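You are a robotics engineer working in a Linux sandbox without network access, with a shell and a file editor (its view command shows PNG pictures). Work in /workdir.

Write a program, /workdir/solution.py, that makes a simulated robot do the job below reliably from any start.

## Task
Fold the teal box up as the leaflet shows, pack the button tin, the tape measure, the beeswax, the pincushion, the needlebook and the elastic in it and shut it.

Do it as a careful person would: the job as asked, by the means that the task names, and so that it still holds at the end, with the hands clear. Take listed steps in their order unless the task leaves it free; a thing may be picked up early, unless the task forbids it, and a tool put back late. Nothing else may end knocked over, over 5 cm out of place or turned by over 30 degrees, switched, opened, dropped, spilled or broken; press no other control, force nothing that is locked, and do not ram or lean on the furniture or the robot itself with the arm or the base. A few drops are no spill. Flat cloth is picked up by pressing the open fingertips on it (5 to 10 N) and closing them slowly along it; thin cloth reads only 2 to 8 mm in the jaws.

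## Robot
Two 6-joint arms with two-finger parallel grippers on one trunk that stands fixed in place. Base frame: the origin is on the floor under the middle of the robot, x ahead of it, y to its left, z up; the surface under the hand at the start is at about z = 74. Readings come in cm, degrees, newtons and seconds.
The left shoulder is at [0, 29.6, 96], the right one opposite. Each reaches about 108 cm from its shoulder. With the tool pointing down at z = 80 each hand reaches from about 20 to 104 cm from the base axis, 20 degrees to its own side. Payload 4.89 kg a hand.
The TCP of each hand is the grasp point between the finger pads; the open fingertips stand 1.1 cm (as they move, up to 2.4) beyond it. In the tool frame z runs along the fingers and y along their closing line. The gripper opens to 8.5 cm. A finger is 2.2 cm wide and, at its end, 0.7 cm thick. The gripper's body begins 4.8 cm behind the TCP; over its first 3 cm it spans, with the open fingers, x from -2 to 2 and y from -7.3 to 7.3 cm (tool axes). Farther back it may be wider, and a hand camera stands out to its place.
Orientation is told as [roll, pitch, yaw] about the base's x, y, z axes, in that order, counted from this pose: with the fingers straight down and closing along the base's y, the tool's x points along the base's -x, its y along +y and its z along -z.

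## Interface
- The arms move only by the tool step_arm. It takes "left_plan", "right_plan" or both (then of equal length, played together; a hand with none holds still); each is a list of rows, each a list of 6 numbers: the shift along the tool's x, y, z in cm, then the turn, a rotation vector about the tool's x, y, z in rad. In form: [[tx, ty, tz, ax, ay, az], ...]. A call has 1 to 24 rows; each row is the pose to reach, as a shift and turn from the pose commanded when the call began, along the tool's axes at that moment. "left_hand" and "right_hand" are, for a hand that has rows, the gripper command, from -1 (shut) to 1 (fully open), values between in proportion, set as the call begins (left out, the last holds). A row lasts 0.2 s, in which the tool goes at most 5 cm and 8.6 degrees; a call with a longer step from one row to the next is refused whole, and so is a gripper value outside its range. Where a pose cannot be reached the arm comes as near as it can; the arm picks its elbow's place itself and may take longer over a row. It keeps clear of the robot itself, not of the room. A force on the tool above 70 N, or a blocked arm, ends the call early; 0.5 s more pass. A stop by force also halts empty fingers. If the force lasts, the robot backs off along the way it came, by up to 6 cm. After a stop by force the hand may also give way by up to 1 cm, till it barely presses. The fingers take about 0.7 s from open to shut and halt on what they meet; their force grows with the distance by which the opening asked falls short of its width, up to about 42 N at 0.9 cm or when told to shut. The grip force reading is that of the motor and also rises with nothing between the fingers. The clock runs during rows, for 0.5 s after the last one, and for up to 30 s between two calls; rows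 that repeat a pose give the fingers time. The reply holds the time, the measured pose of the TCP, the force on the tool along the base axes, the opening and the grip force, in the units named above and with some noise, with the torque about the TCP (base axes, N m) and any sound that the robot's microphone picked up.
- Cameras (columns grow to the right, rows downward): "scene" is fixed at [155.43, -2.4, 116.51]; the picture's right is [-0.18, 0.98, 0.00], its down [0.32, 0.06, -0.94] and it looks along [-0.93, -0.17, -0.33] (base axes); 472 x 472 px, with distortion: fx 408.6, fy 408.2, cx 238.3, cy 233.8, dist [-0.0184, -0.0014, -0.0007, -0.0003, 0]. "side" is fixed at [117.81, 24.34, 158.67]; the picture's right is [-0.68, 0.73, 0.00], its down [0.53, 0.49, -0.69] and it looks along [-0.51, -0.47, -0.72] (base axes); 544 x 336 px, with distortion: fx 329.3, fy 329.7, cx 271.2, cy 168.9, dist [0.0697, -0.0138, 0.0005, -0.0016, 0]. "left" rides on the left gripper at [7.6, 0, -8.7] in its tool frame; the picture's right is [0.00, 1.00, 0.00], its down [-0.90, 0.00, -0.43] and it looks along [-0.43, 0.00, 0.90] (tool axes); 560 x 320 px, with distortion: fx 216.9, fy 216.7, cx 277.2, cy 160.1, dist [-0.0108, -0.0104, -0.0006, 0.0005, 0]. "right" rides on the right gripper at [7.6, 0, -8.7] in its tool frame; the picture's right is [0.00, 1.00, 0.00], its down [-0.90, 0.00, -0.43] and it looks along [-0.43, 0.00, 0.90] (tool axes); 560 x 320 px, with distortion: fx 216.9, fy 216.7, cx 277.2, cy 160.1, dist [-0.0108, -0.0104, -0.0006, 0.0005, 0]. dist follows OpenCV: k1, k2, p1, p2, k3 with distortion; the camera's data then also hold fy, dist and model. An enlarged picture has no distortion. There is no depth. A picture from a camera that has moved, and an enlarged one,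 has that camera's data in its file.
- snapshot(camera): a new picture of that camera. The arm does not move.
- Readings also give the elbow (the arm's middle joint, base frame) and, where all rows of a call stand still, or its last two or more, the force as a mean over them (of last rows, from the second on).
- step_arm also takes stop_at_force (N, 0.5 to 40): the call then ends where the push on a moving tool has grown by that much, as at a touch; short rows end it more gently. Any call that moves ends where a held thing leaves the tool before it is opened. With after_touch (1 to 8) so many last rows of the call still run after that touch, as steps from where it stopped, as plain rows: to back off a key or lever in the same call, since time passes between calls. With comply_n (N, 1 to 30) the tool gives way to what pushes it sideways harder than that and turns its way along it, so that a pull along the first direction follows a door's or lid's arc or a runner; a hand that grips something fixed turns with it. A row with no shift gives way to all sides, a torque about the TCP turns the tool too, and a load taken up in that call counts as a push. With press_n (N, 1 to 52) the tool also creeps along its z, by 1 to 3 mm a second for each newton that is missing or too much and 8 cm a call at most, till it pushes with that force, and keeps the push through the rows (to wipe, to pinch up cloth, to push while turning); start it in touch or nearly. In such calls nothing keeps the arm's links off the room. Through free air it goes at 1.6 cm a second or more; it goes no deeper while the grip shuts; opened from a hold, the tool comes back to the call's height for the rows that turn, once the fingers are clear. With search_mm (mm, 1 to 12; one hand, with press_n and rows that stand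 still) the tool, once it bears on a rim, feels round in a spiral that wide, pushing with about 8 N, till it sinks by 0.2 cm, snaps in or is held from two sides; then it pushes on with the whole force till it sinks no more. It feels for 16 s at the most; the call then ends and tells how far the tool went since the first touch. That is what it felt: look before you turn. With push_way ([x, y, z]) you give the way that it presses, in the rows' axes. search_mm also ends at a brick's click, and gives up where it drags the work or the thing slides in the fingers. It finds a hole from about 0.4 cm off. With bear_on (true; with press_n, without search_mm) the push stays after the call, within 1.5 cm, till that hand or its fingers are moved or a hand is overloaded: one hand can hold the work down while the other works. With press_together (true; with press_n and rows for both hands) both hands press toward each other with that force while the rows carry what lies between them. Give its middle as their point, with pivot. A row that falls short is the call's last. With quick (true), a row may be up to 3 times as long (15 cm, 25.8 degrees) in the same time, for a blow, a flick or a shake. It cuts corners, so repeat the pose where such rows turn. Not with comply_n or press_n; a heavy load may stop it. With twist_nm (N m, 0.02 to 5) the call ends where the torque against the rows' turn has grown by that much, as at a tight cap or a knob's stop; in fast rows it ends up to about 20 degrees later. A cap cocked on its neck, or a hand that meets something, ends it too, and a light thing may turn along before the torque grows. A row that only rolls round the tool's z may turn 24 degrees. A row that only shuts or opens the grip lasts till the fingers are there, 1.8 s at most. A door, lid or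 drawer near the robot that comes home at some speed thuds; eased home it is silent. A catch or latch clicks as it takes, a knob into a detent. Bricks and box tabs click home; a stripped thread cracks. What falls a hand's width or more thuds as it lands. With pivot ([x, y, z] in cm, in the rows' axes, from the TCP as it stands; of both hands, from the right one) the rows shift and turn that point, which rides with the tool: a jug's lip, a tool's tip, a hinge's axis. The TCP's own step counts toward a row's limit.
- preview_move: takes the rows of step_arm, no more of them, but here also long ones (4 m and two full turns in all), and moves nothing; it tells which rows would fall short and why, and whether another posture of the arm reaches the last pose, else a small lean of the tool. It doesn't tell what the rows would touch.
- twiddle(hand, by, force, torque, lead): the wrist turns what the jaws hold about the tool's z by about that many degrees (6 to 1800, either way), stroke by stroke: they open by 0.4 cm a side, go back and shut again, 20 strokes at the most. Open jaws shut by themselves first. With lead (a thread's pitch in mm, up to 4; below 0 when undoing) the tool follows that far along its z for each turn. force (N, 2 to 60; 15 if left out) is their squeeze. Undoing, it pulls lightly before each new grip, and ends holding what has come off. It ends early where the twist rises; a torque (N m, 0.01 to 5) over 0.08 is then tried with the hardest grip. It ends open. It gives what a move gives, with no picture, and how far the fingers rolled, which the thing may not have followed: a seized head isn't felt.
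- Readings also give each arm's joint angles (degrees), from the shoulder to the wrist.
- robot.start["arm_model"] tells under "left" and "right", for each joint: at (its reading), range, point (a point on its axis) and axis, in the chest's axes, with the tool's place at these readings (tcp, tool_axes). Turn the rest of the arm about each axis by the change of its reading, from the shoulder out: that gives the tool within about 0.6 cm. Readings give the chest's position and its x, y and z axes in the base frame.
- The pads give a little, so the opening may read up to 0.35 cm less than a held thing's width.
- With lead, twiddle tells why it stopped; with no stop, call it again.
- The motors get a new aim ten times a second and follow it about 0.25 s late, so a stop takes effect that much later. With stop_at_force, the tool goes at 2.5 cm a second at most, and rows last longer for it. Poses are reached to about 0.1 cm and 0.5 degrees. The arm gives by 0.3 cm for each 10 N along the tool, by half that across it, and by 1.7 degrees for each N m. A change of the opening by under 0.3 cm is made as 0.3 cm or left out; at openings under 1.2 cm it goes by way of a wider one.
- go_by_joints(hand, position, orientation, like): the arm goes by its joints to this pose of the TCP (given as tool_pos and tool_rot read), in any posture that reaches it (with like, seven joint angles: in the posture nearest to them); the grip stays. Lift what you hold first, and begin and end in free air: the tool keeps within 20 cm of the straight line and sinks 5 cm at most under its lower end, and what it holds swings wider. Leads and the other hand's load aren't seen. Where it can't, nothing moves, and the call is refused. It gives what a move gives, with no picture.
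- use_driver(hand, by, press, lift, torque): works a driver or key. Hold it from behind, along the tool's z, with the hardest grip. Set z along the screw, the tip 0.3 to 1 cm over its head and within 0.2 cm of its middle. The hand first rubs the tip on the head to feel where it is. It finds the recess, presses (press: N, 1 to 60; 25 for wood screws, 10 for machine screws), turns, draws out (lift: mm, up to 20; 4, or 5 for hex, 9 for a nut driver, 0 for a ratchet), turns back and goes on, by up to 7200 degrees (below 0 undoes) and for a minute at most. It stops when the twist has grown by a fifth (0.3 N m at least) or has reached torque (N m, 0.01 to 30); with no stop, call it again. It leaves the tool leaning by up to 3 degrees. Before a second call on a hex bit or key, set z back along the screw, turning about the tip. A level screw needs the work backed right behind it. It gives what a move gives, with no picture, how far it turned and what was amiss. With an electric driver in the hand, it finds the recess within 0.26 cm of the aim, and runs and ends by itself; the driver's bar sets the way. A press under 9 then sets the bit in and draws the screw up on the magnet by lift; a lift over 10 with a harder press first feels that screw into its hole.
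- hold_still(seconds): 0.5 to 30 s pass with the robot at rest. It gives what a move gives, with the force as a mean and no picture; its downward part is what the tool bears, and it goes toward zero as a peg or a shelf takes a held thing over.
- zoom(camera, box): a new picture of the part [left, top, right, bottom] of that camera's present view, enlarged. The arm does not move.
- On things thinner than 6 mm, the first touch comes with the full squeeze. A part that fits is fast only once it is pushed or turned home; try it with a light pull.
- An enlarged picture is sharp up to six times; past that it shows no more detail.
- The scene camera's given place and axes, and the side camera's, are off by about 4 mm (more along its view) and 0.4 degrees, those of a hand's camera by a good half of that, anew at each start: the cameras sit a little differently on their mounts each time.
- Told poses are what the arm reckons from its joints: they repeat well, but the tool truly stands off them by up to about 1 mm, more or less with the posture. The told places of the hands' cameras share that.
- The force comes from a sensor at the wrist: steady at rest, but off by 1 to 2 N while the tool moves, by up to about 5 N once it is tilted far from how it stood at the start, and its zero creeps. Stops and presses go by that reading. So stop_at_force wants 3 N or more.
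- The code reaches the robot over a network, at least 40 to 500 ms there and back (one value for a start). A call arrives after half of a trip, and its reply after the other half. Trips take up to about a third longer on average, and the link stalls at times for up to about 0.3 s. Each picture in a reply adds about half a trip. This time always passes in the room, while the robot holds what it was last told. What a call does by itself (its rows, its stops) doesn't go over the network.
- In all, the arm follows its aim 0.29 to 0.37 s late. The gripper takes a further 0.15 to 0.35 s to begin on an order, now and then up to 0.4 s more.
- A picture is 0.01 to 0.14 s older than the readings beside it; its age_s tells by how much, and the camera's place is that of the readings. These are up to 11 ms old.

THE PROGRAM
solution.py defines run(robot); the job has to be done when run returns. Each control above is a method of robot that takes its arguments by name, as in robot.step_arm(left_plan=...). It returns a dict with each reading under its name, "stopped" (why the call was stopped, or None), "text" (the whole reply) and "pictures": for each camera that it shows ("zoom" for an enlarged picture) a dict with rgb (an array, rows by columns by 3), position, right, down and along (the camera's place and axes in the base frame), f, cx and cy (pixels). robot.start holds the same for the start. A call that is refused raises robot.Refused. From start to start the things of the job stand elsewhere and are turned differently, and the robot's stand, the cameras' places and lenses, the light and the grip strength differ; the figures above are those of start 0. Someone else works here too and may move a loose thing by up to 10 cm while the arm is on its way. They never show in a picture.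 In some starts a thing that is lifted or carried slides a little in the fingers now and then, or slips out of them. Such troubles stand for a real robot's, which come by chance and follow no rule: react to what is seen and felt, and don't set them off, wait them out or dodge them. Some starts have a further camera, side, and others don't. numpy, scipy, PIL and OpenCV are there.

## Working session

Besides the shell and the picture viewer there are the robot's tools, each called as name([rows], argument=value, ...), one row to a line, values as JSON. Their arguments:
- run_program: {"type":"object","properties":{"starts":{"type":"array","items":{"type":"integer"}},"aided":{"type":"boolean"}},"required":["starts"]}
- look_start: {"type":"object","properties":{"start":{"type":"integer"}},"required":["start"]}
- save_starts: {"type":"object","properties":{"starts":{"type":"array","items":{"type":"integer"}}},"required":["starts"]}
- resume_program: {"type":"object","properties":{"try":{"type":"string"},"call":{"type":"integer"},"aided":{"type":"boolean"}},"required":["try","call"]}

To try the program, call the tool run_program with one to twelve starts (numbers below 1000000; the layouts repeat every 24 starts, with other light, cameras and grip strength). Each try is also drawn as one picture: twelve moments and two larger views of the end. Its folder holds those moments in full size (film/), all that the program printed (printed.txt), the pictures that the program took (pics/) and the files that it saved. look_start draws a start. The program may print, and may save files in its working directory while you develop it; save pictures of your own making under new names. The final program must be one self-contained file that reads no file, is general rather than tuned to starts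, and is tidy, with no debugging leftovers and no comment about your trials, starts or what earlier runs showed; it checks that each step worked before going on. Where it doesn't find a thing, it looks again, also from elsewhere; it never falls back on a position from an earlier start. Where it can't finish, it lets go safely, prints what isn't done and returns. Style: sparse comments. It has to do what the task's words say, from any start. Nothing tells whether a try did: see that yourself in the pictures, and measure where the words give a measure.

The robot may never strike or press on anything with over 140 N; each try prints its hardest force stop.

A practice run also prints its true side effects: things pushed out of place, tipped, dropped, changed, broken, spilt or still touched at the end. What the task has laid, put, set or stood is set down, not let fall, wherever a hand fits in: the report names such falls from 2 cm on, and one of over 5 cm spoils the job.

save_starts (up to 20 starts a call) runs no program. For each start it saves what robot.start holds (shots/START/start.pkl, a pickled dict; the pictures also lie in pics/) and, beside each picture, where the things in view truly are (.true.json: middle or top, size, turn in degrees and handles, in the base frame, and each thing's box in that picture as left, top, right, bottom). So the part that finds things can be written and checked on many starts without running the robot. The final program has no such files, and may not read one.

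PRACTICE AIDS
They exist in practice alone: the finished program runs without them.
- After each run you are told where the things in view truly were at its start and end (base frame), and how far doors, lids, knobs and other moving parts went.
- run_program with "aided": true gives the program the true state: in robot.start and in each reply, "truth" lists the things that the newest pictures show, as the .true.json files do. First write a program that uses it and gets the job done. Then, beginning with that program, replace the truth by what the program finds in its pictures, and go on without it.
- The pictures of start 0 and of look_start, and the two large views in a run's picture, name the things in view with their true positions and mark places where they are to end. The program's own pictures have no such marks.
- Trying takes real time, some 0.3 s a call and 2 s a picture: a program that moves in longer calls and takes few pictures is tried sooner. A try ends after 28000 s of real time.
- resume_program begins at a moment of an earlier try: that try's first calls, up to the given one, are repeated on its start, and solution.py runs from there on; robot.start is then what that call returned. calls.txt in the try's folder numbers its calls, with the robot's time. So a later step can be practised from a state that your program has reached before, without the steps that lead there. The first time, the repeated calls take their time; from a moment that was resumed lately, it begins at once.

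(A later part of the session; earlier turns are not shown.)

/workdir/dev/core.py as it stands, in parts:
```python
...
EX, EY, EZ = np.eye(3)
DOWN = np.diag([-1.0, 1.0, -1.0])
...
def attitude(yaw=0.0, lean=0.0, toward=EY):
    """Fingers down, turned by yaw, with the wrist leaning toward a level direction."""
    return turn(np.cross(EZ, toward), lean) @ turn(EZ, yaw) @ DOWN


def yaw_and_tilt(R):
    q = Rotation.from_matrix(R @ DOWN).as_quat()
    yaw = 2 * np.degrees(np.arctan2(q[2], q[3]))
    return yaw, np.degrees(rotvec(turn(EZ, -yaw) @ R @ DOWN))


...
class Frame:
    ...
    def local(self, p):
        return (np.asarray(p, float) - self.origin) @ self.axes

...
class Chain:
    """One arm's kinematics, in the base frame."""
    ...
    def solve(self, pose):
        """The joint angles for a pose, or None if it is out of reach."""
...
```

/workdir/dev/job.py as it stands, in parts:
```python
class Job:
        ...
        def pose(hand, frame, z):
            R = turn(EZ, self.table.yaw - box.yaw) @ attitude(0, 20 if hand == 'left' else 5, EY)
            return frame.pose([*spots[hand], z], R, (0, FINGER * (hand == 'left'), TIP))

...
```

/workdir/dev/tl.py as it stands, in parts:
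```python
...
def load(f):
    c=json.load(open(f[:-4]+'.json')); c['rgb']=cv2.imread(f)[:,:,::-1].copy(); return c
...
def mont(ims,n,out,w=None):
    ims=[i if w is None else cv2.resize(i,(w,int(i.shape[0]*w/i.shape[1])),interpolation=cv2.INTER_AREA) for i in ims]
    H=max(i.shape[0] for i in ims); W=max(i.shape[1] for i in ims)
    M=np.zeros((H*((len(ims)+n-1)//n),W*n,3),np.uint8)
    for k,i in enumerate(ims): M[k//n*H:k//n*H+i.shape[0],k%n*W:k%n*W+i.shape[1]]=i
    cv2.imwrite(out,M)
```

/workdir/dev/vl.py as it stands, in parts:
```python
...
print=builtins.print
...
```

```bash
cd /workdir; cat dev/aid.py dev/x5.py dev/fake.py dev/vl.py dev/tl.py; ls runs | tail -12; ls runs/048_start17 | head -50; nproc
```

```text
import pickle,traceback,builtins
def print(*a):
    with open('log.txt','a') as f: builtins.print(*a,file=f)
def guard(f):
    try: f(); builtins.print('END')
    except Trouble as t: print('TROUBLE',t); builtins.print('TROUBLE',t)
    except Exception as e: print(traceback.format_exc()); builtins.print('CRASH',repr(e))
np.set_printoptions(precision=2,suppress=True,linewidth=200)
class Spy:
    def __init__(s,robot,n0=0): s._r=robot; s.clock=0; s.start=robot.start; s.n=n0; s.Refused=robot.Refused; s.cams=dict(robot.start.get('pictures',{})); s.th={}
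    def __getattr__(s,name):
        f=getattr(s._r,name)
        def call(**k):
            r=s.last=f(**k); s.n+=1; s.clock=r.get('clock') or s.clock
            for t in r.get('truth') or []: s.th[t['name']]=t
            if name=='snapshot': s.cams[k['camera']]=r['pictures'][k['camera']]
            ex=[l for l in r['text'].split('\n') if l and not l.startswith(('clock','left_','right_','chest','left joints','right joints','hardest press','stops so far')) and 'as was asked' not in l]
            if ex and name not in ('zoom','snapshot'): print(' !',s.n,str(ex)[2:150].replace('; the commanded pose is now the measured one',''))
            return r
        return call
TR={'left side':'right side','right side':'left side','left front ear':'right front ear','right front ear':'left front ear','left back ear':'right back ear','right back ear':'left back ear','front wall':'front wall','wall top':'wall top','inner wall':'inner wall','back wall':'back wall','lid':'lid','flap':'lid flap','left wing':'right lid wing','right wing':'left lid wing'}
SH=dict(zip(TR,'P N PF NF PB NB FW WT IW BW LID FL PW NW'.split()))
PIV={'left side':(0,-9.65),'right side':(0,9.65),'front wall':(8.65,0),'back wall':(-8.65,0)}
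def true_state(truth):
    T={t['name']:t for t in truth}; ang={k:T['teal box '+v]['now'] for k,v in TR.items() if 'teal box '+v in T}
    if 'teal box' not in T: return None,ang
    b=T['teal box']; yaw=b['yaw']-90; A=[[0,0]];Q=[b['centre'][:2]]
    for n,p in PIV.items():
        if 'teal box '+n in T: A.append(p);Q.append(T['teal box '+n]['pivot'][:2])
    A=np.array(A,float);Q=np.array(Q); a=A-A.mean(0); q=Q-Q.mean(0)
    if len(A)>2: yaw=np.degrees(np.arctan2((a[:,0]*q[:,1]-a[:,1]*q[:,0]).sum(),(a*q).sum()))
    o=Q.mean(0)-turn(EZ,yaw)[:2,:2]@A.mean(0)
    return Frame([o[0],o[1],74.07],yaw),ang
LEVEL=[1]; JOB=[None]
_shot,_follow,_list,_init=Eyes.shot,Eyes.follow,Eyes.list_things,Job.__init__
def _ji(s,r): _init(s,r); JOB[0]=s; s.eyes.shown={}
Job.__init__=_ji
def keep(e,p,tag):
    r=p.reply; pic=dict(r['pictures'][p.camera]); cv2.imwrite('L%03d.png'%p.n,pic.pop('rgb')[:,:,::-1])
    pickle.dump(dict(cam=p.camera,tag=tag,pic=pic,truth=r.get('truth'),state=e.state.copy(),before=e.before.copy(),cast=p.cast,table=e.table and (e.table.origin,e.table.yaw),reply={k:v for k,v in r.items() if k.startswith(HANDS)}),open('L%03d.pkl'%p.n,'wb'))
def _s(e,camera):
    p=_shot(e,camera); p.reply=e.robot.last; p.n=e.robot.n; keep(e,p,'shot'); return p
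def _f(e,p):
    keep(e,p,'look'); ok=_follow(e,p); sp=e.robot; b,a=true_state(p.reply.get('truth') or [])
    ch={k:v for k,v in e.angles.items() if abs(v-e.shown.get(k,0))>3.5 or abs(v-a.get(k,v))>5}; e.shown.update(ch)
    print(sp.n,'t%.0f'%sp.clock,'' if ok else 'DISAGREE','%.2f'%e.wrong[-1],e.table.local(e.box.origin)[:2].round(1),'%.1f'%wrap(e.box.yaw-e.table.yaw),' '.join('%s=%.0f%s'%(SH[k],v,'(%.0f)'%a[k] if abs(v-a.get(k,v))>3 else '') for k,v in ch.items()),
      'ERR %s %.1f'%(b.local(e.box.origin)[:2],e.box.yaw-b.yaw) if b and (np.abs(b.local(e.box.origin)[:2]).max()>.25 or abs(e.box.yaw-b.yaw)>1) else '')
    pickle.dump(dict(state=e.state,casts=e.casts,table=(e.table.origin,e.table.yaw),things={k:tuple(v) for k,v in e.things.items()},sureness=e.sureness,job={k:v for k,v in vars(JOB[0]).items() if k in('front_hand','holding','headroom')},wp=JOB[0].workplace and JOB[0].workplace.origin),open('S%03d.pkl'%p.n,'wb'))
    return ok
def _l(e,p):
    keep(e,p,'things'); _list(e,p); T={t['name']:t for t in p.reply.get('truth') or []}; o=''
    for n,sc in e.scores.items():
        if n in e.things and sc>.45 and e.sureness[n]==sc:
            er=np.r_[(e.things[n].point-T[n]['centre'])[:2],wrap(e.things[n].yaw-T[n]['yaw'],180)*(THINGS[n].length>0)] if n in T else np.zeros(3)
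            o+=' %s%.0f%s'%(n[:2],sc*100,er.round(1) if (abs(er)>[.6,.6,8]).any() else '')
    print(e.robot.n,'things',o) if LEVEL[0]>0 else 0
Eyes.shot,Eyes.follow,Eyes.list_things=_s,_f,_l
def dbg(job,hand,tag,level=0):
    if level>LEVEL[0]: return
    a=job.arms; b=job.box; sp=a.robot
    print(sp.n,hand[0],tag,b.local(a.tip(hand)).round(1),'F',(a.force(hand)@b.axes).round(0),'w',a.width(hand),'H%.0f'%a.force(OTHER[hand])[2])
def view(job,cam,P,rad,name):
    sp=job.arms.robot
    if cam not in sp.cams: sp.snapshot(camera=cam)
    c=sp.cams[cam]; d=np.asarray(P,float)-c['position']; z=d@c['along']; u,v=c['f']*(d@c['right'])/z+c['cx'],c['f']*(d@c['down'])/z+c['cy']; h,w=c['rgb'].shape[:2]
    a=c['f']*rad/z; b=a*w/h
    r=sp.zoom(camera=cam,box=[int(x) for x in [max(0,u-b),max(0,v-a),min(w,u+b),min(h,v+a)]])
    im=r['pictures']['zoom']['rgb'][:,:,::-1].copy(); cv2.putText(im,'%d %s'%(sp.n,name),(4,16),0,.55,(0,0,255),2)
    cv2.imwrite('v%03d.png'%sp.n,im)
    return r
def resume(robot,n,S):
    job=Job(Spy(robot,n)); e=job.eyes; e.state=np.array(S['state']); e.before=e.state.copy(); e.casts={k:np.array(v) for k,v in S['casts'].items()}; e.table=Frame(*S['table'])
    e.things={k:Seen(np.array(v[0]),v[1]) for k,v in S['things'].items()}; e.sureness=dict(S['sureness']); vars(job).update(S['job']); job.workplace=Frame(S['wp'],e.table.yaw)
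    return job
def show(job,hand,tag,P=(0,0,3),rad=13,cam='side',only=None):
    r=view(job,cam,job.box.world(P),rad,tag); b,a=true_state(r['truth'])
    dbg(job,hand,tag+' '+' '.join('%s=%.0f'%(SH[k],v) for k,v in a.items() if (SH[k] in only if only else abs(v)>.6))+(' box%s'%job.box.local(b.origin)[:2].round(1) if b else ''))
def run(robot):
    guard(Job(Spy(robot)).work)
# dry run: perfect arms, no physics; checks reach, row limits and clearances.  fake.py START [every]
import pickle,sys,json,glob,os,inspect
exec(''.join(open('/workdir/dev/%s.py'%n).read() for n in ('core','things','eyes','job','aid')))
print=builtins.print; LEVEL[0]=-1; V=len(sys.argv)>3; EVERY=int(sys.argv[2]) if len(sys.argv)>2 else 3
def spheres(ch,q):
    c,C,pts,ax=ch.forward(q); el,w1,w2=pts[2],pts[3],pts[4]; wc=c-24.2*C[:,2]; out=[]
    def seg(a,b,r):
        for t in np.linspace(0,1,max(2,int(np.linalg.norm(b-a)/2.5))): out.append(np.r_[a+(b-a)*t,r])
    lat=(w2-w1)/np.linalg.norm(w2-w1); d=(wc-w2)/np.linalg.norm(wc-w2)
    seg(el,w1,4.2); seg(w1-1.5*lat,w2,4.2); seg(w2-1.5*d,wc,4.2); seg(wc-1.5*C[:,2],c-9*C[:,2],4.0)
    seg(c-9.6*C[:,2]+7.3*C[:,0],c-9.6*C[:,2]-3.4*C[:,0],2.4); seg(c-6*C[:,2]+5*C[:,1],c-6*C[:,2]-5*C[:,1],2.3); seg(c-6*C[:,2],c+1*C[:,2],1.5)
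    return np.array(out)
def gap(A,B): return (np.linalg.norm(A[:,None,:3]-B[None,:,:3],axis=2)-A[:,None,3]-B[None,:,3]).min()
LF=np.array([[x,-58.5+13.5*t,74+26.5*t,0] for x in np.arange(27,69.1,2) for t in np.linspace(0,1,14)]+[[x,-39.3-9*t,74+19*t,0] for x in (36,60) for t in np.linspace(0,1,10)]+[[x,-38-13.5*t,74+26.5*t,0] for x in np.arange(71,114.1,2) for t in np.linspace(0,1,14)])+[-20.8,-1.7,-74.07,0]
class Fake:
    class Refused(Exception): pass
    def __init__(s,n):
        s.start=pickle.load(open(f'/workdir/shots/{n}/start.pkl','rb')); s.r=dict(s.start); s.r['text']=''; s.t=0; s.a=Arms(s); s.log={}; s.k=0; s.th={}; s.n=0; s.cams={}
        s.truth=list({t['name']:t for f in glob.glob(f'/workdir/shots/{n}/pics/*.true.json') for t in json.load(open(f))['things']}.values()); s.th={t['name']:t for t in s.truth}
        s.P={h:s.a.pose(h) for h in HANDS}; s.q={h:s.a.chains[h].solve(s.P[h]) for h in HANDS}; s.sp={h:spheres(s.a.chains[h],s.q[h]) for h in HANDS}
    def hold_still(s,seconds): s.t+=seconds; return s.r
    def step_arm(s,**k):
        names=[f.function for f in inspect.stack(0) if f.function not in ('step_arm','play','move','go','<module>','work','ensure','action','<lambda>','feel')]; tag='<'.join(names[:3])
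        L=s.log.setdefault(tag,[99,99,99,0,0]); s.r=dict(s.r); s.r['stopped']=None; hs=[h for h in HANDS if h+'_plan' in k]; P0=dict(s.P); n=len(k[hs[0]+'_plan']); assert n<=24
        for i in range(n):
            s.k+=1
            for h in hs:
                row=np.array(k[h+'_plan'][i]); p,R=P0[h]; new=(p+R@row[:3],R@Rotation.from_rotvec(row[3:]).as_matrix())
                assert np.linalg.norm(new[0]-s.P[h][0])<5 and np.degrees(np.linalg.norm(rotvec(new[1].T@s.P[h][1])))<8.6
                s.P[h]=new
                if s.k%EVERY and i<n-1: continue
                q=s.a.chains[h].solve(new)
                if q is None or abs(q[5])>175 or abs(q[5]-s.q[h][5])>90: L[3]+=1; V and print(tag,h,job.table.local(new[0]).round(0),np.round(np.hstack(yaw_and_tilt(new[1]))),None if q is None else q.round(0),s.q[h][5].round(0))
                if q is not None: s.q[h]=q; s.sp[h]=spheres(s.a.chains[h],q); L[2]=min(L[2],q[2])
            if s.k%EVERY and i<n-1: continue
            if job.table is None: continue
            lf=LF.copy(); lf[:,:3]=job.table.world(LF[:,:3]); L[0]=min(L[0],*[gap(s.sp[h],lf) for h in hs]); L[1]=min(L[1],gap(s.sp['left'],s.sp['right']))
        for h in hs:
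            s.r[h+'_tool_pos']=s.P[h][0]; s.r[h+'_tool_rot']=Rotation.from_matrix(s.P[h][1]@DOWN).as_euler('xyz',degrees=True); s.r[h+'_joint angles']=np.insert(s.q[h],2,0)
            if h+'_hand' in k: s.r[h+'_grip_width']=(k[h+'_hand']+1)*4.25+0.2
            s.r[h+'_ft_force']=[0,0,50]
        if k.get('stop_at_force',99)<10:
            h=hs[0]; s.P[h]=(P0[h][0]-2.9*EZ,P0[h][1]); s.r[h+'_tool_pos']=s.P[h][0]; s.r['stopped']='as was asked'
        s.t+=0.2*n+0.8; L[4]+=0.2*n+0.8; s.n+=1; return s.r
Eyes.shot=lambda s,*a,**k:None
Eyes.follow=Eyes.find_blank=Eyes.calibrate=lambda s,*a:True
def gb(e,p):
    T=rb.th; yaw=wrap(T['elastic']['yaw']-177); f=Frame(np.r_[T['elastic']['centre'][:2],74.07],yaw); e.table=Frame(f.world([20.8-93,1.7+13,0]),yaw); e.box=true_state(rb.truth)[0]; return True
Eyes.get_bearings=gb
def lt(e,p): e.things.update({n:Seen(np.r_[rb.th[n]['centre'][:2],74.7],rb.th[n]['yaw']*(THINGS[n].length>0)) for n in THINGS})
Eyes.list_things=lt
_put=Job.put
def put(s,h,n,g):
    _put(s,h,n,g); rb.th[n].update(centre=s.spot(n),yaw=s.placing_yaw(h,n))
Job.put=put
Job.bear=lambda s,h,p,f:s.arms.go(h,p(0))
Job.catch_edge=lambda s,*a:(0,0,0.6)
Job.seat_front=lambda s,h:None
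_cg=Job.choose_grasp
def cg(s,h,n,seen):
    r=_cg(s,h,n,seen); print(n,np.round(r),s.arms.chains[h].solve(s.reaching(seen.point,*r[:3])).round(0)) if V else 0; return r
Job.choose_grasp=cg
if os.environ.get('ONLY'): Job.work=lambda s:(s.survey(),s.place_blank())
_ac=Arms.across
def ac(s,h,a,b):
    if s.chains[h].solve(b) is None: print('NOREACH',h,job.table.local(b[0]).round(1),np.round(np.hstack(yaw_and_tilt(job.table.axes.T@b[1]))),[f.function for f in inspect.stack(0)][2:6])
    return _ac(s,h,a,b)
Arms.across=ac
rb=Fake(int(sys.argv[1])); job=Job(rb)
try: job.work()
except Trouble as t: print('TROUBLE',t,[f.name for f in traceback.extract_tb(t.__traceback__)])
print('time %.0f calls %d'%(rb.t,rb.n))
for t,L in rb.log.items():
    if L[0]<3.5 or L[1]<4 or L[2]<12 or L[3]: print('%-45s leaflet %.1f arms %.1f elbow %.0f unreachable %d'%(t,*L[:4]))
import sys,os,time,builtins; sys.path.insert(0,'/workdir/dev')
_a=open('/workdir/dev/aid.py').read()
exec(''.join(open('/workdir/dev/%s.py'%n).read() for n in ('core','things','eyes','job'))+_a[:_a.index('LEVEL=[1]')])
print=builtins.print
import glob,json,tl
def L(f):
    d=pickle.load(open(f[:-4]+'.pkl','rb')); d['pic']['rgb']=cv2.imread(f[:-4]+'.png')[:,:,::-1].copy(); return d
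import json,numpy as np,cv2,glob,pickle
def load(f):
    c=json.load(open(f[:-4]+'.json')); c['rgb']=cv2.imread(f)[:,:,::-1].copy(); return c
def project(c,P):
    P=np.asarray(P,float); d=P-np.array(c['position'])
    z=d@np.array(c['along']); x=d@np.array(c['right'])/z; y=d@np.array(c['down'])/z
    if c.get('dist') is not None:
        k1,k2,p1,p2,k3=c['dist']; r2=x*x+y*y; g=1+k1*r2+k2*r2*r2+k3*r2**3
        x,y=x*g+2*p1*x*y+p2*(r2+2*x*x),y*g+p1*(r2+2*y*y)+2*p2*x*y
    return np.stack([c['f']*x+c['cx'],c.get('fy',c['f'])*y+c['cy']],-1)
def ortho(c,ctr,yaw,xr,yr,z,s):
    X,Y=np.meshgrid(np.arange(xr[0],xr[1],1/s),np.arange(yr[1],yr[0],-1/s))
    a=np.radians(yaw)
    P=np.stack([ctr[0]+X*np.cos(a)-Y*np.sin(a),ctr[1]+X*np.sin(a)+Y*np.cos(a),X*0+z],-1)
    uv=project(c,P).astype(np.float32)
    return cv2.remap(c['rgb'],uv[...,0],uv[...,1],cv2.INTER_CUBIC)
def mont(ims,n,out,w=None):
    ims=[i if w is None else cv2.resize(i,(w,int(i.shape[0]*w/i.shape[1])),interpolation=cv2.INTER_AREA) for i in ims]
    H=max(i.shape[0] for i in ims); W=max(i.shape[1] for i in ims)
    M=np.zeros((H*((len(ims)+n-1)//n),W*n,3),np.uint8)
    for k,i in enumerate(ims): M[k//n*H:k//n*H+i.shape[0],k%n*W:k%n*W+i.shape[1]]=i
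    cv2.imwrite(out,M)
045_start20
045_start9
046_start20
046_start9
047_start20
047_start9
048_start1
048_start10
048_start13
048_start17
048_start3
048_start7
L002.pkl
L002.png
L003.pkl
L003.png
L004.pkl
L004.png
L006.pkl
L006.png
L008.pkl
L008.png
L010.pkl
L010.png
L012.pkl
L012.png
L025.pkl
L025.png
L034.pkl
L034.png
L044.pkl
L044.png
L058.pkl
L058.png
L068.pkl
L068.png
L084.pkl
L084.png
L094.pkl
L094.png
L106.pkl
L106.png
L115.pkl
L115.png
L127.pkl
L127.png
L136.pkl
L136.png
L145.pkl
L145.png
L154.pkl
L154.png
L163.pkl
L163.png
L172.pkl
L172.png
L178.pkl
L178.png
S025.pkl
S034.pkl
S044.pkl
S058.pkl
2
```

```bash
cd /workdir; for s in 17 10; do echo "== $s"; cut -c1-190 runs/048_start$s/log.txt; done; ls runs/048_start17/ | grep -v '^[LS][0-9]'; ls runs/048_start17/film
```

```text
== 17
15 l height 74.11 seen 73.96 [-16.7   4.5   0.6] F [0. 0. 2.] w 0.0 H-1
25 t48  0.00 [ 37.3 -11.1] -10.1  
34 t67  0.00 [36.6 -9.6] -4.0  
44 t87  0.00 [36.4 -9.2] -2.4  
58 t124  0.02 [36.5 -9.4] -2.2 P=88 
68 t157  0.00 [36.6 -9.3] -2.3 PF=91 PB=89 
84 t200  0.02 [36.3 -9.5] -3.0 N=90(87) ERR [-0.04 -0.26] -0.5
turn in the right ears: the ear is caught
94 t224  0.00 [35.7 -7.4] 2.0 NB=0(-25) 
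turn in the right ears: the ear is caught
106 t253  0.01 [34.9 -5.2] 7.1 NF=7 NB=0(-25) ERR [-0.09 -0.3 ] -0.5
115 t273  0.00 [36.3 -7.6] 2.3 NB=-26 
turn in the right ears: the ear is caught
127 t302  0.00 [35.1 -4.8] 8.7  ERR [-0.06 -0.28] -0.3
136 t322  0.00 [36.1 -6.8] 4.6  
145 t341  0.00 [36.1 -6.9] 4.4  
154 t360  0.00 [36.2 -6.9] 4.1  
163 t378  0.00 [36.2 -7.1] 3.8  
172 t396  0.00 [36.2 -7.2] 3.5 PF=102(90) 
turn in the right ears: could not slide the blank into reach
178 t404  0.00 [36.2 -7.1] 3.7 PF=102(90) 
TROUBLE could not turn in the right ears
== 10
15 l height 74.09 seen 73.90 [-16.8   4.5   0.6] F [0. 1. 1.] w 0.0 H-0
25 t40  0.00 [ 39.7 -10.3] -6.2  
34 t57  0.00 [39.2 -8.8] -1.3  
50 t93  0.03 [39.2 -9. ] -1.2 P=86 
62 t127  0.00 [39.2 -9. ] -1.3 PF=88 PB=90 
79 t168  0.00 [39.2 -9. ] -1.6  
89 t197  0.01 [39.2 -8.9] -1.4 N=93 
turn in the right ears: the ear is caught
97 t217  0.00 [38. -7.] 3.3 NF=5 NB=0(-38) 
113 t260  0.00 [38.1 -7.1] 2.9 NF=90(94) NB=89 
128 t295  0.00 [38.  -7.1] 3.4 WT=88 
135 t312  0.00 [38.  -7.2] 3.1 FW=29 
 ! 143 stopped in row 4 (right hand): the held thing left the tool']
146 r shut [7.6 0.  1. ] F [-1.  0.  4.] w 2.53 H44
147 r pulled [8.3 0.1 1.2] F [-13.   3.  -5.] w 1.65 H42
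150 r shut [8.6 0.  0.9] F [ 7. -0. -0.] w 0.92 H43
151 r pushed [8.7 0.  0.9] F [-7. -2. 11.] w 0.92 H42
 ! 152 heard: click, click']
155 t355  0.00 [38.2 -7.1] 3.8 FW=88 WT=90(82) IW=90(97) P=89 
157 r seat [8.3 0.  5.6] F [-5. -1. 21.] w 0.0 H42
160 t367  0.00 [38.3 -7.2] 3.4  
177 t400  0.00 [38.  -7.2] 3.4  
186 t429  0.00 [38.  -7.1] 3.3 NB=96(89) NW=104 
202 t468  0.00 [37.8 -7. ] 3.9 PW=99 NB=96(89) 
211 t492  0.00 [38.  -6.9] 4.1 FL=51 NB=96(89) 
225 t526  0.00 [38.  -7.2] 3.4 BW=25 PW=95 NW=92 
230 things  bu90 ta96 be66 pi83 ne94 el86
232 things  bu91
234 r ground 74.88 yaw -228 lean 44 span 6.8 [ 42.4 -28.7   1. ] F [ 1. -1.  1.] w 6.89 H-0
235 things  bu84
237 r gripped gf 19 [ 42.  -28.5   1.6] F [ 2. -2.  0.] w 4.51 H-0
239 r above [ 4.  -6.5  7.3] F [ 2. -1.  1.] w 4.51 H1
241 r set -0.03 [ 4.1 -6.5  1.1] F [ 2. -1.  1.] w 4.51 H0
245 things  bu96
245 t568  0.00 [38.  -7.4] 4.0 P=85(89) N=96(91) NB=86(89) ERR [-0.06 -0.47] -0.1
247 things  ta96 be72 pi87 ne94
249 r ground 74.91 yaw -182 lean 18 span 6.8 [ 33.2 -18.7   0.5] F [ 0. -1.  1.] w 6.84 H0
250 things  ta93 be73[0.  0.7 0. ] pi93
252 r gripped gf 19 [ 33.1 -18.7   1.2] F [-0. -1. -0.] w 4.49 H0
254 r above [-0.8 -0.3  6.9] F [ 1. -1. -0.] w 4.49 H-0
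256 r set -0.01 [-0.7 -0.3  0.6] F [ 0. -1.  1.] w 4.49 H0
260 things  bu96 ta93
260 t594  0.00 [38.  -7.4] 4.0 N=96(91) ERR [-0.04 -0.48] -0.2
264 things  be87
266 r ground 74.90 yaw -163 lean 36 span 6.0 [ 43.3 -10.    1. ] F [ 0. -1.  1.] w 6.01 H0
267 things  be85
269 r gripped gf 19 [ 43.  -10.2   1.5] F [-0. -2. -1.] w 3.76 H1
271 r above [4.  6.6 7.3] F [-1. -1. -2.] w 3.76 H-0
273 r set -0.01 [4.1 6.6 1.1] F [-1. -1. -0.] w 3.76 H0
278 things  bu96 ta93 be83
278 t639  0.00 [37.9 -7.4] 4.0 N=96(91) ERR [-0.09 -0.43] -0.1
280 things  pi85
282 r ground 74.91 yaw -248 lean 25 span 6.8 [ 32.7 -28.1   0.6] F [ 1. -0.  1.] w 6.89 H-0
283 things  pi88
285 r gripped gf 19 [ 32.6 -27.9   1.3] F [ 1. -1.  1.] w 4.6 H-0
287 r above [4.6 0.4 7. ] F [ 0. -2. -1.] w 4.49 H-0
289 r set 0.04 [4.6 0.4 0.8] F [-0. -2.  0.] w 4.49 H-0
293 things  bu95 ta93 be84 pi81
293 t667  0.00 [38.  -7.5] 4.1 N=96(91) NB=84(89) ERR [-0.05 -0.49] -0.0
295 things  ne96
297 r ground 74.90 yaw -186 lean 33 span 6.4 [ 42.6 -19.3   0.9] F [ 0. -1.  0.] w 6.4 H-0
298 things  ne92
300 r gripped gf 19 [ 42.4 -19.3   1.5] F [ 0. -1. -0.] w 3.85 H-0
302 r above [-4.2 -5.4  7.3] F [ 1. -1.  0.] w 3.85 H-0
304 r set 0.08 [-4.2 -5.4  1.1] F [ 1. -1.  2.] w 3.85 H-1
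308 things  bu95 ta94 be84 pi80 ne90
308 t698  0.00 [37.9 -7.4] 3.9 NB=83(89) ERR [-0.09 -0.42] -0.2
314 things  bu96 ta91 be84 pi82 ne92
314 t712  0.00 [38.  -7.4] 4.1 WT=78(92) BW=30 N=96(91) NB=83(89) ERR [-0.07 -0.45] -0.0
316 things  el90
318 r ground 74.96 yaw -180 lean 18 span 5.2 [33.9 -9.8  0.9] F [ 0. -1.  0.] w 5.19 H1
319 things  el70[-1.   0.1  2.8]
pack the elastic: it is not where it was
323 things  el90
325 r ground 74.92 yaw -180 lean 22 span 5.2 [43.2 -8.3  0.9] F [-0. -2.  0.] w 5.19 H1
326 things  el90
328 r gripped gf 14 [43.2 -8.3  1.4] F [-1. -1. -0.] w 2.99 H1
330 r above [-3.9  4.   7.1] F [ 0. -1. -1.] w 2.99 H0
332 r set 0.07 [-3.9  4.   1. ] F [ 0. -1.  0.] w 2.97 H0
336 things  bu96 ta89 be82 pi82 ne92 el90
336 t748  0.00 [38.  -7.4] 4.1 WT=74(92) PW=100 NB=82(89) ERR [-0.04 -0.39] -0.0
344 r lid60 [ 7.  -0.  12.7] F [-3. -3.  2.] w 8.47 H22
349 r flap104 [ 4.7 -0.   9.7] F [ 3. -2.  2.] w 4.44 H0
350 r in [5.2 0.  7. ] F [ 3. -1.  1.] w 4.44 H1
352 r shut [5.5 0.  6.2] F [ 1. -1.  1.] w 4.49 H1
357 t800 DISAGREE 0.13 [38.  -7.4] 4.1 BW=90(55) LID=90(56) FL=90(-51) NB=82(89) ERR [-1.05 -1.  ] -1.5
359 t803  0.09 [38.3 -7.1] 5.4 FW=83 BW=58 LID=45(53) FL=129(-51) P=89 PW=119(96) N=100(91) NB=82(89) NW=100(89) ERR [-0.7  -0.72] 0.1
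TROUBLE could not shut the lid
calls.txt
film
film.png
log.txt
pics
printed.txt
solution.py
00_0s.png
01_25s.png
02_42s.png
03_67s.png
04_93s.png
05_118s.png
06_152s.png
07_180s.png
08_229s.png
09_285s.png
10_339s.png
11_405s.png
```

```bash
cd /workdir; sed -n 83,94p runs/048_start17/calls.txt | cut -c1-420; echo; sed -n 88,98p runs/048_start10/calls.txt | cut -c1-420; for s in 1 7 13 3; do echo "== $s"; grep -v 'ground\|gripped\|above\|things\| set ' runs/048_start$s/log.txt | cut -c1-150 | head -70; done
```

```text
83 199.6 s step_arm
84 199.8 s snapshot
85 204.0 s step_arm
86 205.0 s step_arm
87 209.2 s step_arm
88 211.5 s step_arm
89 214.2 s step_arm
90 216.5 s step_arm
91 220.4 s step_arm
92 222.4 s step_arm
93 223.5 s step_arm
94 223.7 s snapshot

88 197.1 s step_arm
89 197.1 s snapshot
90 201.0 s step_arm
91 205.1 s step_arm
92 207.1 s step_arm
93 209.8 s step_arm
94 211.9 s step_arm
95 215.3 s step_arm
96 217.2 s step_arm
97 217.3 s snapshot
98 222.6 s step_arm
== 1
15 l height 74.12 seen 73.99 [-17.3   4.5   0.5] F [-0. -0.  2.] w 0.0 H0
26 t48  0.00 [36.  -9.9] 8.1  
35 t68  0.00 [36.1 -8.7] 2.1  
49 t107  0.02 [36.1 -8.7] 2.5 P=90(87) ERR [0.12 0.28] 0.4
59 t142  0.00 [36.1 -8.6] 2.4 PF=82(90) PB=93(90) ERR [0.13 0.29] 0.6
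74 t184  0.02 [36.  -9.1] 1.4 PF=82(90) N=93(89) ERR [-0.05 -0.32] -0.8
84 t218  0.00 [36.  -8.9] 2.2 PF=82(90) N=88 NF=87(91) NB=90 
100 t259  0.01 [36.  -8.9] 2.4 WT=91 PF=92 
108 t279  0.00 [36.1 -9. ] 2.0 FW=26 NF=91 
 ! 117 stopped in row 3 (right hand): the held thing left the tool']
119 r shut [7.5 0.  0.8] F [-5. -1.  0.] w 2.56 H43
120 r pulled [8.4 0.1 1. ] F [-17.   3. -10.] w 1.48 H43
 ! 122 heard: click, click']
123 r shut [ 8.6 -0.   0.8] F [-1. -2.  0.] w 0.96 H43
124 r pushed [ 8.6 -0.   0.8] F [-5. -3.  7.] w 0.96 H43
128 t327  0.00 [36.4 -8.8] 2.8 FW=91 WT=90(84) IW=90(95) N=93 
130 r seat [ 8.3 -0.   5.6] F [-6. -1. 21.] w 0.0 H43
133 t341  0.01 [36.2 -8.9] 2.5  
147 t378  0.00 [36.  -8.8] 2.5 NB=95(91) NW=101(98) 
163 t420  0.00 [36.  -8.7] 2.9 PW=99 
171 t445  0.00 [36.1 -8.7] 2.9 FL=52 PB=90 
186 t484  0.00 [36.1 -8.9] 2.2 BW=24 NW=92 
206 t534  0.00 [36.1 -9.3] 2.3 P=86(91) PW=94 N=99(91) NB=87(91) ERR [ 0.12 -0.74] -0.4
pack the tape measure: it is not where it was
225 t571  0.00 [36.1 -9.3] 2.5 WT=78(93) BW=30 P=86(91) N=99(91) ERR [ 0.14 -0.75] -0.2
244 t624  0.00 [36.1 -9.3] 2.4 WT=78(93) P=86(91) N=99(91) NB=83(91) ERR [ 0.14 -0.73] -0.3
260 t657  0.00 [36.1 -9.2] 2.4 WT=78(93) N=98(91) NB=84(91) ERR [ 0.14 -0.62] -0.3
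pack the needlebook: it is not where it was
279 t697  0.00 [36.1 -9.2] 2.4 WT=75(93) N=98(91) NB=84(91) ERR [ 0.15 -0.62] -0.3
296 t729  0.00 [36.1 -9.3] 2.3 WT=75(93) PW=98 N=99(91) NB=83(91) ERR [ 0.16 -0.72] -0.4
305 r lid60 [ 7.1 -0.  12.5] F [-2.  0.  1.] w 8.48 H22
310 r flap104 [ 4.9 -0.   9.6] F [6. 0. 3.] w 4.6 H-1
311 r in [ 5.4 -0.   6.8] F [ 5. -1.  2.] w 4.56 H-1
313 r shut [ 5.6 -0.   6. ] F [-0.  0.  0.] w 4.44 H-1
318 t790  0.00 [36.5 -8.8] 2.9 WT=75(94) BW=89 LID=99(94) FL=90 P=92 N=93 NB=87 
== 7
15 l height 74.09 seen 73.78 [-17.4   4.5   0.7] F [ 1. -0.  0.] w 0.0 H-0
25 t42  0.00 [ 38.4 -10.2] 10.5  
34 t60  0.00 [38.6 -8.9] 2.9  
43 t78  0.00 [38.7 -8.5] 0.9  
57 t113  0.01 [38.7 -8.6] 1.0 P=91(85) 
turn in the left ears: the ear is caught
65 t133  0.02 [38.6 -8.6] 0.8 P=85 PF=20 PB=0(-19) 
79 t172  0.00 [38.6 -8.7] 0.7 PF=90 PB=90 
96 t210  0.01 [38.5 -8.7] 0.5  
106 t239  0.02 [38.5 -8.7] 0.6 N=94 
turn in the right ears: the ear is caught
115 t261  0.01 [37.4 -7. ] 4.4 NF=12 NB=0(-40) 
131 t302  0.00 [37.5 -7.1] 4.2 NF=90(93) NB=90 
146 t338  0.00 [37.5 -7.1] 4.5 WT=89 
154 t356  0.00 [37.6 -7.3] 4.3 FW=29(26) NF=94 
 ! 161 stopped in row 3 (right hand): the held thing left the tool']
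165 r shut [ 7.9 -0.   0.9] F [8. 2. 1.] w 1.72 H43
167 r pulled [8.7 0.1 0.8] F [-16.   3. -13.] w 1.44 H43
 ! 168 heard: click, click']
170 r shut [8.7 0.  0.9] F [-2.  1.  1.] w 0.96 H44
171 r pushed [8.7 0.  0.8] F [-5. -0.  9.] w 0.96 H43
175 t400  0.00 [37.9 -7.3] 5.2 FW=90 IW=90(97) 
177 r seat [ 8.4 -0.   5.6] F [-5. -3. 23.] w 0.0 H43
180 t414  0.00 [37.9 -7.3] 5.0 P=91 
195 t448  0.00 [37.4 -7.1] 5.2 NW=101 
205 t471  0.00 [38.7 -7.8] 2.0  
219 t505  0.00 [38.7 -8.1] 2.1 PW=96 
227 t529  0.00 [38.9 -8.1] 1.9 FL=50 
241 t562  0.00 [38.8 -8.3] 1.7 BW=27 NW=92 
264 t608  0.00 [38.8 -8.3] 2.3 WT=81(91) 
 ! 274 stopped in row 5 (right hand): the held thing left the tool']
pack the tape measure: stopped in row 5 (right hand): the held thing left the tool; the commanded pose is now the measured one
293 t654  0.00 [39.  -8.4] 2.3 WT=81(91) ERR [ 0.27 -0.23] 0.2
311 t700  0.00 [39.  -8.4] 2.2 WT=81(91) ERR [ 0.25 -0.22] 0.1
326 t727  0.00 [39.  -8.4] 2.2 WT=81(91) NB=86(90) 
341 t759  0.00 [39.  -8.4] 2.3 WT=81(91) ERR [ 0.28 -0.22] 0.2
356 t786  0.00 [39.  -8.4] 2.3 WT=81(91) ERR [ 0.26 -0.23] 0.2
365 r lid60 [ 6.9  0.1 12.6] F [ 0. -0.  2.] w 8.4 H23
370 r flap104 [4.9 0.  9.6] F [8. 1. 1.] w 4.52 H-1
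371 r in [5.4 0.  6.9] F [ 7.  1. -1.] w 4.48 H-2
373 r shut [5.5 0.1 6.2] F [ 1. -1.  2.] w 4.36 H-1
378 t839  0.00 [39.4 -8.2] 2.2 WT=81(92) BW=89 LID=91 FL=90 
== 13
15 l height 74.10 seen 73.92 [-17.1   4.4   0.6] F [-0. -0.  1.] w 0.0 H0
25 t46  0.00 [39.3 -9.9] 1.8  
34 t66  0.00 [39.  -8.6] 0.3  
48 t105  0.03 [38.9 -8.4] 1.2 P=89(86) ERR [-0.13  0.5 ] 1.1
turn in the left ears: the ear is caught
56 t128  0.01 [38.9 -8.6] 0.6 PF=14 PB=0(-20) ERR [-0.06  0.28] 0.4
70 t171  0.00 [38.9 -8.5] 0.8 PF=90 PB=93 ERR [0.01 0.35] 0.6
85 t214  0.02 [38.9 -9. ] -0.3 P=86 N=92 
95 t248  0.00 [38.9 -8.9] 0.1 NF=87(91) NB=90 
110 t288  0.00 [38.9 -9. ] 0.3 WT=90 
118 t308  0.00 [38.9 -9. ] -0.2 FW=28 PF=95 NF=91 
 ! 124 stopped in row 3 (right hand): the held thing left the tool']
 ! 126 stopped in row 3 (right hand): the held thing left the tool']
130 r shut [7.5 0.  0.9] F [-3.  1.  1.] w 2.57 H43
131 r pulled [8.5 0.1 1. ] F [-15.   2. -13.] w 1.4 H43
 ! 133 heard: click, click']
134 r shut [ 8.6 -0.   1. ] F [ 1. -0. -0.] w 0.96 H43
135 r pushed [ 8.6 -0.   1. ] F [-5. -1. 11.] w 0.96 H42
139 t358  0.00 [39.2 -9. ] 0.6 FW=91 WT=84 IW=90(96) P=91 PF=95(90) 
141 r seat [8.3 0.  5.6] F [-6. -1. 21.] w 0.0 H42
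144 t372  0.00 [39. -9.] 0.4 WT=84(94) PF=95(90) 
158 t409  0.00 [38.7 -8.7] 0.5 NW=102 
175 t453  0.00 [38.6 -8.7] 1.1 PW=99 
184 t480  0.01 [38.8 -8.7] 0.8 FL=50 PW=93(97) 
198 t517  0.00 [38.8 -8.8] 0.0 WT=84(94) BW=24 PF=95(90) PB=89 NW=91 
219 t566  0.00 [38.9 -8.9] 0.4 WT=84(94) PF=95(90) 
234 t597  0.00 [38.9 -8.8] 0.5 WT=84(94) PF=95(90) 
252 t647  0.00 [38.9 -8.8] 0.5 WT=84(94) PF=95(90) 
pack the pincushion: it is not where it was
274 t692  0.00 [38.9 -8.8] 0.5 WT=84(94) PF=95(90) 
289 t727  0.00 [38.8 -8.8] 0.5 WT=84(94) PF=95(90) 
304 t758  0.00 [38.9 -8.8] 0.5 WT=84(94) PF=95(90) 
312 r lid60 [ 7.   0.  12.5] F [-0.  1.  1.] w 8.43 H22
317 r flap104 [4.9 0.  9.6] F [ 6. -0.  3.] w 4.56 H2
318 r in [5.4 0.  6.9] F [5. 0. 2.] w 4.56 H1
320 r shut [ 5.5 -0.   6.1] F [-1.  0.  1.] w 4.4 H1
325 t817  0.01 [39.3 -8.8] 0.7 WT=84(94) BW=89 LID=91(94) FL=90 
== 3
15 l height 74.09 seen 74.42 [-17.2   4.5   0.1] F [-0. -0.  1.] w 0.0 H-0
25 t42  0.00 [38.6 -9.8] 7.2  
34 t60  0.00 [38.8 -8.7] 1.8  
48 t94  0.03 [38.8 -8.5] 2.7 P=89 ERR [-0.22  0.42] 0.8
turn in the left ears: the ear is caught
56 t117  0.01 [38.9 -8.8] 1.5 PF=14 PB=0(-21) 
70 t157  0.00 [38.9 -8.9] 1.3 PF=91 PB=90 
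86 t197  0.01 [38.9 -8.9] 1.4 N=88 NB=-25 
96 t230  0.00 [38.9 -8.9] 1.4 NF=89 NB=92 
112 t267  0.00 [38.8 -8.8] 1.4 WT=90 
119 t284  0.00 [38.8 -8.9] 1.2 FW=29(25) 
129 r shut [ 7.9 -0.   1. ] F [9. 2. 1.] w 1.95 H43
131 r pulled [8.6 0.1 1. ] F [-17.   2. -10.] w 1.39 H42
 ! 133 heard: click, click']
134 r shut [ 8.7 -0.1  0.8] F [ 3. -1.  0.] w 0.92 H43
135 r pushed [ 8.7 -0.1  0.8] F [-4. -0.  9.] w 0.92 H42
139 t329  0.00 [39.2 -8.9] 1.6 FW=91 WT=90(83) IW=90(96) 
141 r seat [ 8.3 -0.   5.6] F [-4. -3. 22.] w 0.0 H42
145 t342  0.00 [38.9 -9. ] 1.3 N=92 
161 t378  0.00 [38.7 -8.7] 1.6 NB=96(92) NW=98(94) 
177 t419  0.00 [38.6 -8.6] 2.0 PW=99 
185 t443  0.00 [38.7 -8.6] 1.8 FL=50 
199 t477  0.00 [38.7 -8.9] 1.4 BW=26 NB=92 NW=93 
220 t522  0.00 [38.9 -8.7] 2.1 PW=96 
236 t550  0.00 [39.  -8.7] 2.1  ERR [ 0.3  -0.03] 0.2
pack the beeswax: it is not where it was
 ! 246 right hand out of reach, approached as far as the arm can: row 19 (row 19: joint 3 at its end (1 is at the shoulder); short by 0.1 cm and 6.0 d
 ! 247 right hand out of reach, approached as far as the arm can: row 1 (row 1: joint 3 at its end (1 is at the shoulder); short by 0.1 cm and 6.0 deg
 ! 248 right hand out of reach, approached as far as the arm can: row 1 (row 1: joint 3 at its end (1 is at the shoulder); short by 0.1 cm and 6.0 deg
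 ! 249 right hand out of reach, approached as far as the arm can: row 14 (row 14: joint 6 at its end (1 is at the shoulder); short by 0.2 cm and 10.0 
 ! 252 right hand out of reach, approached as far as the arm can: row 2 (row 2: joint 6 at its end (1 is at the shoulder); short by 1.1 cm and 7.0 deg
pack the beeswax: the right hand fell short
 ! 255 right hand out of reach, approached as far as the arm can: row 12 (row 12: joint 3 at its end (1 is at the shoulder); short by 0.1 cm and 6.0 d
 ! 256 right hand out of reach, approached as far as the arm can: row 1 (row 1: joint 3 at its end (1 is at the shoulder); short by 0.1 cm and 6.0 deg
pack the beeswax: the right hand fell short
 ! 259 right hand out of reach, approached as far as the arm can: row 1 (row 1: joint 3 at its end (1 is at the shoulder); short by 0.1 cm and 7.0 deg
 ! 260 right hand out of reach, approached as far as the arm can: row 1 (row 1: joint 3 at its end (1 is at the shoulder); short by 0.1 cm and 6.0 deg
pack the beeswax: the right hand fell short
 ! 263 right hand out of reach, approached as far as the arm can: row 1 (row 1: joint 3 at its end (1 is at the shoulder); short by 0.1 cm and 7.0 deg
 ! 264 right hand out of reach, approached as far as the arm can: row 1 (row 1: joint 3 at its end (1 is at the shoulder); short by 0.1 cm and 6.0 deg
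pack the beeswax: the right hand fell short
 ! 267 right hand out of reach, approached as far as the arm can: row 1 (row 1: joint 3 at its end (1 is at the shoulder); short by 0.1 cm and 7.0 deg
 ! 268 right hand out of reach, approached as far as the arm can: row 1 (row 1: joint 3 at its end (1 is at the shoulder); short by 0.1 cm and 7.0 deg
pack the beeswax: the right hand fell short
 ! 271 right hand out of reach, approached as far as the arm can: row 1 (row 1: joint 3 at its end (1 is at the shoulder); short by 0.1 cm and 7.0 deg
 ! 272 right hand out of reach, approached as far as the arm can: row 1 (row 1: joint 3 at its end (1 is at the shoulder); short by 0.1 cm and 6.0 deg
pack the beeswax: the right hand fell short
 ! 275 right hand out of reach, approached as far as the arm can: row 1 (row 1: joint 3 at its end (1 is at the shoulder); short by 0.1 cm and 7.0 deg
 ! 276 right hand out of reach, approached as far as the arm can: row 1 (row 1: joint 3 at its end (1 is at the shoulder); short by 0.1 cm and 6.0 deg
pack the beeswax: the right hand fell short
TROUBLE could not pack the beeswax
```

```bash
cd /workdir; python3 - <<'P'
import sys; sys.path.insert(0,'dev')
from tl import *
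F=['runs/048_start17/L084.png','runs/048_start17/L094.png','runs/048_start10/L089.png','runs/048_start10/L097.png']
mont([cv2.imread(f) for f in F],2,'dev/a.png',700)
P
```

```text
(no output)
```

View /workdir/dev/a.png

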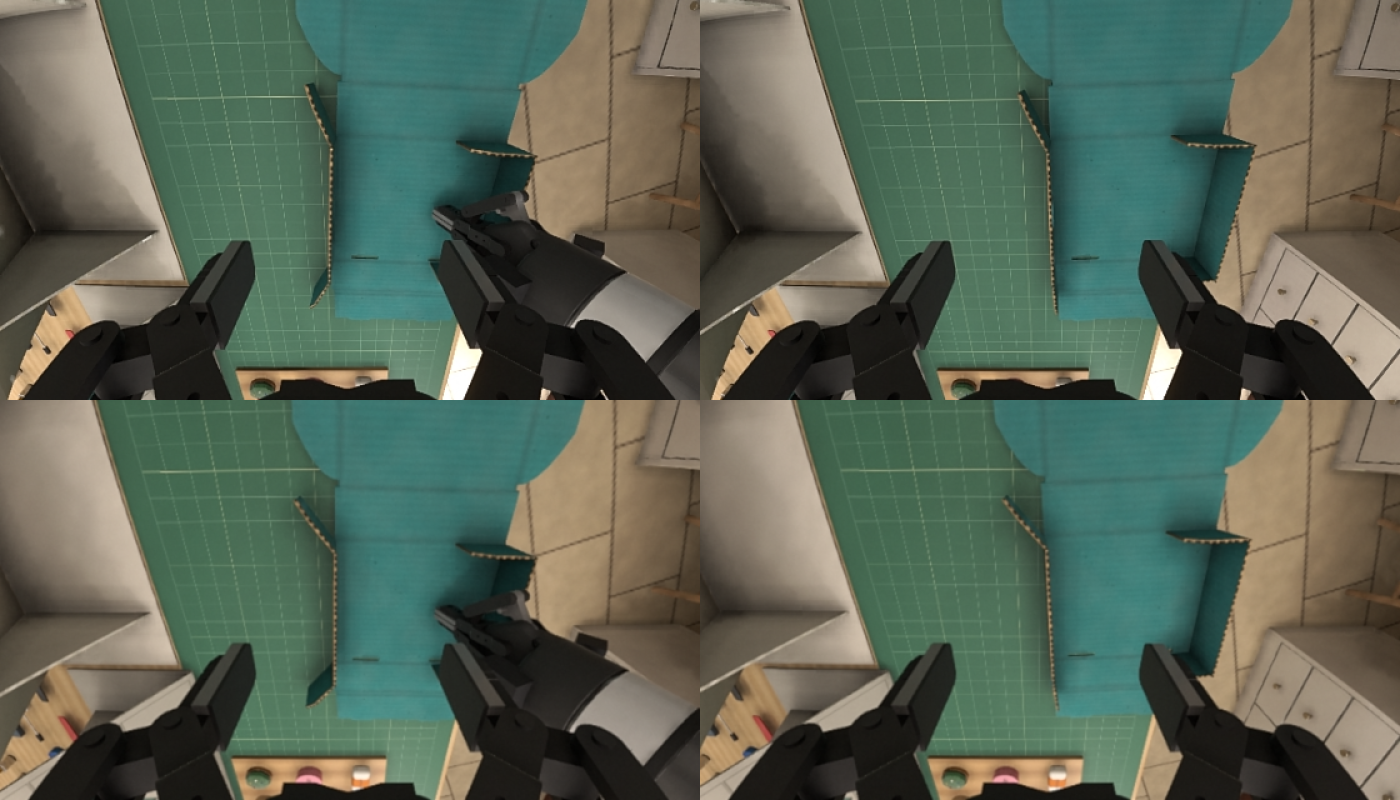

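```bash
cd /workdir; sed -n '/^236/,/^ ! 256/p' runs/048_start3/log.txt | cut -c1-220; python3 - <<'P'
import sys; sys.path.insert(0,'dev')
from vl import *
st=pickle.load(open('shots/3/start.pkl','rb')); print(st['arm_model']['right']['range'])
ch=Chain(st,'right')
for f in sorted(glob.glob('runs/048_start3/L2*.pkl')):
    d=pickle.load(open(f,'rb')); r=d['reply']; T=Frame(*d['table'])
    R=Rotation.from_euler('xyz', r['right_tool_rot'], degrees=True).as_matrix()@DOWN
    print(f[-7:-4],d['tag'],T.local(r['right_tool_pos']).round(1),np.round(np.hstack(yaw_and_tilt(R))),r['right_joint angles'],ch.solve((np.array(r['right_tool_pos']),R)))
P
```

```text
236 things  bu96 ta95
236 t550  0.00 [39.  -8.7] 2.1  ERR [ 0.3  -0.03] 0.2
240 things  be87
242 r ground 74.92 yaw -163 lean 36 span 6.0 [42.7 -7.4  1.1] F [ 0. -1.  2.] w 6.01 H-0
243 things 
pack the beeswax: it is not where it was
 ! 246 right hand out of reach, approached as far as the arm can: row 19 (row 19: joint 3 at its end (1 is at the shoulder); short by 0.1 cm and 6.0 degree
 ! 247 right hand out of reach, approached as far as the arm can: row 1 (row 1: joint 3 at its end (1 is at the shoulder); short by 0.1 cm and 6.0 degrees)
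 ! 248 right hand out of reach, approached as far as the arm can: row 1 (row 1: joint 3 at its end (1 is at the shoulder); short by 0.1 cm and 6.0 degrees)
 ! 249 right hand out of reach, approached as far as the arm can: row 14 (row 14: joint 6 at its end (1 is at the shoulder); short by 0.2 cm and 10.0 degre
250 things  be77 ne94 el86
 ! 252 right hand out of reach, approached as far as the arm can: row 2 (row 2: joint 6 at its end (1 is at the shoulder); short by 1.1 cm and 7.0 degrees)
pack the beeswax: the right hand fell short
 ! 255 right hand out of reach, approached as far as the arm can: row 12 (row 12: joint 3 at its end (1 is at the shoulder); short by 0.1 cm and 6.0 degree
 ! 256 right hand out of reach, approached as far as the arm can: row 1 (row 1: joint 3 at its end (1 is at the shoulder); short by 0.1 cm and 6.0 degrees)
[[-170.0, 170.0], [-95.0, 112.0], [0.0, 0.0], [2.0, 164.0], [-66.0, 273.0], [-170.0, 170.0], [-175.0, 175.0]]Traceback (most recent call last):
  File "<stdin>", line 7, in <module>
KeyError: 'right_tool_rot'
```

```bash
cd /workdir; ls runs/048_start3/pics | tail -5; python3 - <<'P'
import sys; sys.path.insert(0,'dev')
from vl import *
st=pickle.load(open('shots/3/start.pkl','rb'))
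ch=Chain(st,'right')
for f in sorted(glob.glob('runs/048_start3/L2*.pkl')):
    d=pickle.load(open(f,'rb')); T=Frame(*d['table']); pic=d['pic']
    C=np.array([[0,1,0],[-.9,0,-.43],[-.43,0,.9]]); C/=np.linalg.norm(C,axis=1)[:,None]
    R=np.array([pic['right'],pic['down'],pic['along']]).T@C; p=np.array(pic['position'])-R@[7.6,0,-8.7]
    print(f[-7:-4],d['tag'],T.local(p).round(1),np.round(np.hstack(yaw_and_tilt(R))),ch.solve((p,R)),list(d['reply']))
print(T.origin,T.yaw,ch.points[0])
for x in (66,64,62):
  p,R=T.pose([x,-20,16],attitude(160,38,-EX),(0,0,0)); print(ch.solve((p,R)))
P
```

```text
283_right.png
286_right.json
286_right.png
294_right.json
294_right.png
204 things [ 66.2 -20.   15.9] [160. -13.  36.  -0.] [   8.87   44.42   82.14  163.97   95.55 -152.9 ] []
207 things [ 81.6 -32.7   9.6] [123.   0.  44.   0.] [   7.64   80.53   17.69  120.52  128.81 -123.25] []
210 things [ 81.  -32.4   2.7] [123.   0.  44.   0.] [   7.86   84.03   20.69  126.86  128.89 -122.95] []
220 look [ 40.1 -10.   20. ] [160.  -0.  -0.   0.] [  19.62   24.36   90.36  114.82   89.86 -140.05] []
223 things [ 72.2 -23.8   9.8] [178.  -0.  18.   0.] [   4.94   56.66   56.73  131.52   92.07 -173.29] []
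226 things [ 71.9 -23.6   2.7] [178.  -0.  18.  -0.] [   5.07   61.4    58.73  138.2    92.14 -173.16] []
236 look [ 39.9 -10.   20. ] [160.  -0.   0.  -0.] [  19.72   24.19   90.7   115.11   89.98 -140.25] []
240 things [ 80.4 -15.2  10. ] [197.  -0.  36.   0.] [  7.66  68.21  42.51 146.26  84.6  172.55] []
243 things [ 80.7 -14.9   2.9] [197.  -0.  36.  -0.] [  7.87  74.49  40.59 150.77  84.7  172.78] []
250 things [ 66.  -20.1  16. ] [192. -13.  36.   0.] [  2.11  43.22  83.71 161.35  72.26 175.56] []
[20.9   1.85 74.09] 0.0 [  5.98 -41.99  96.  ]
[   8.88   44.12   82.63  164.41   95.44 -152.99]
[   9.14   42.04   86.64  166.33   95.6  -152.78]
[   9.42   40.07   90.43  168.13   95.77 -152.56]
```

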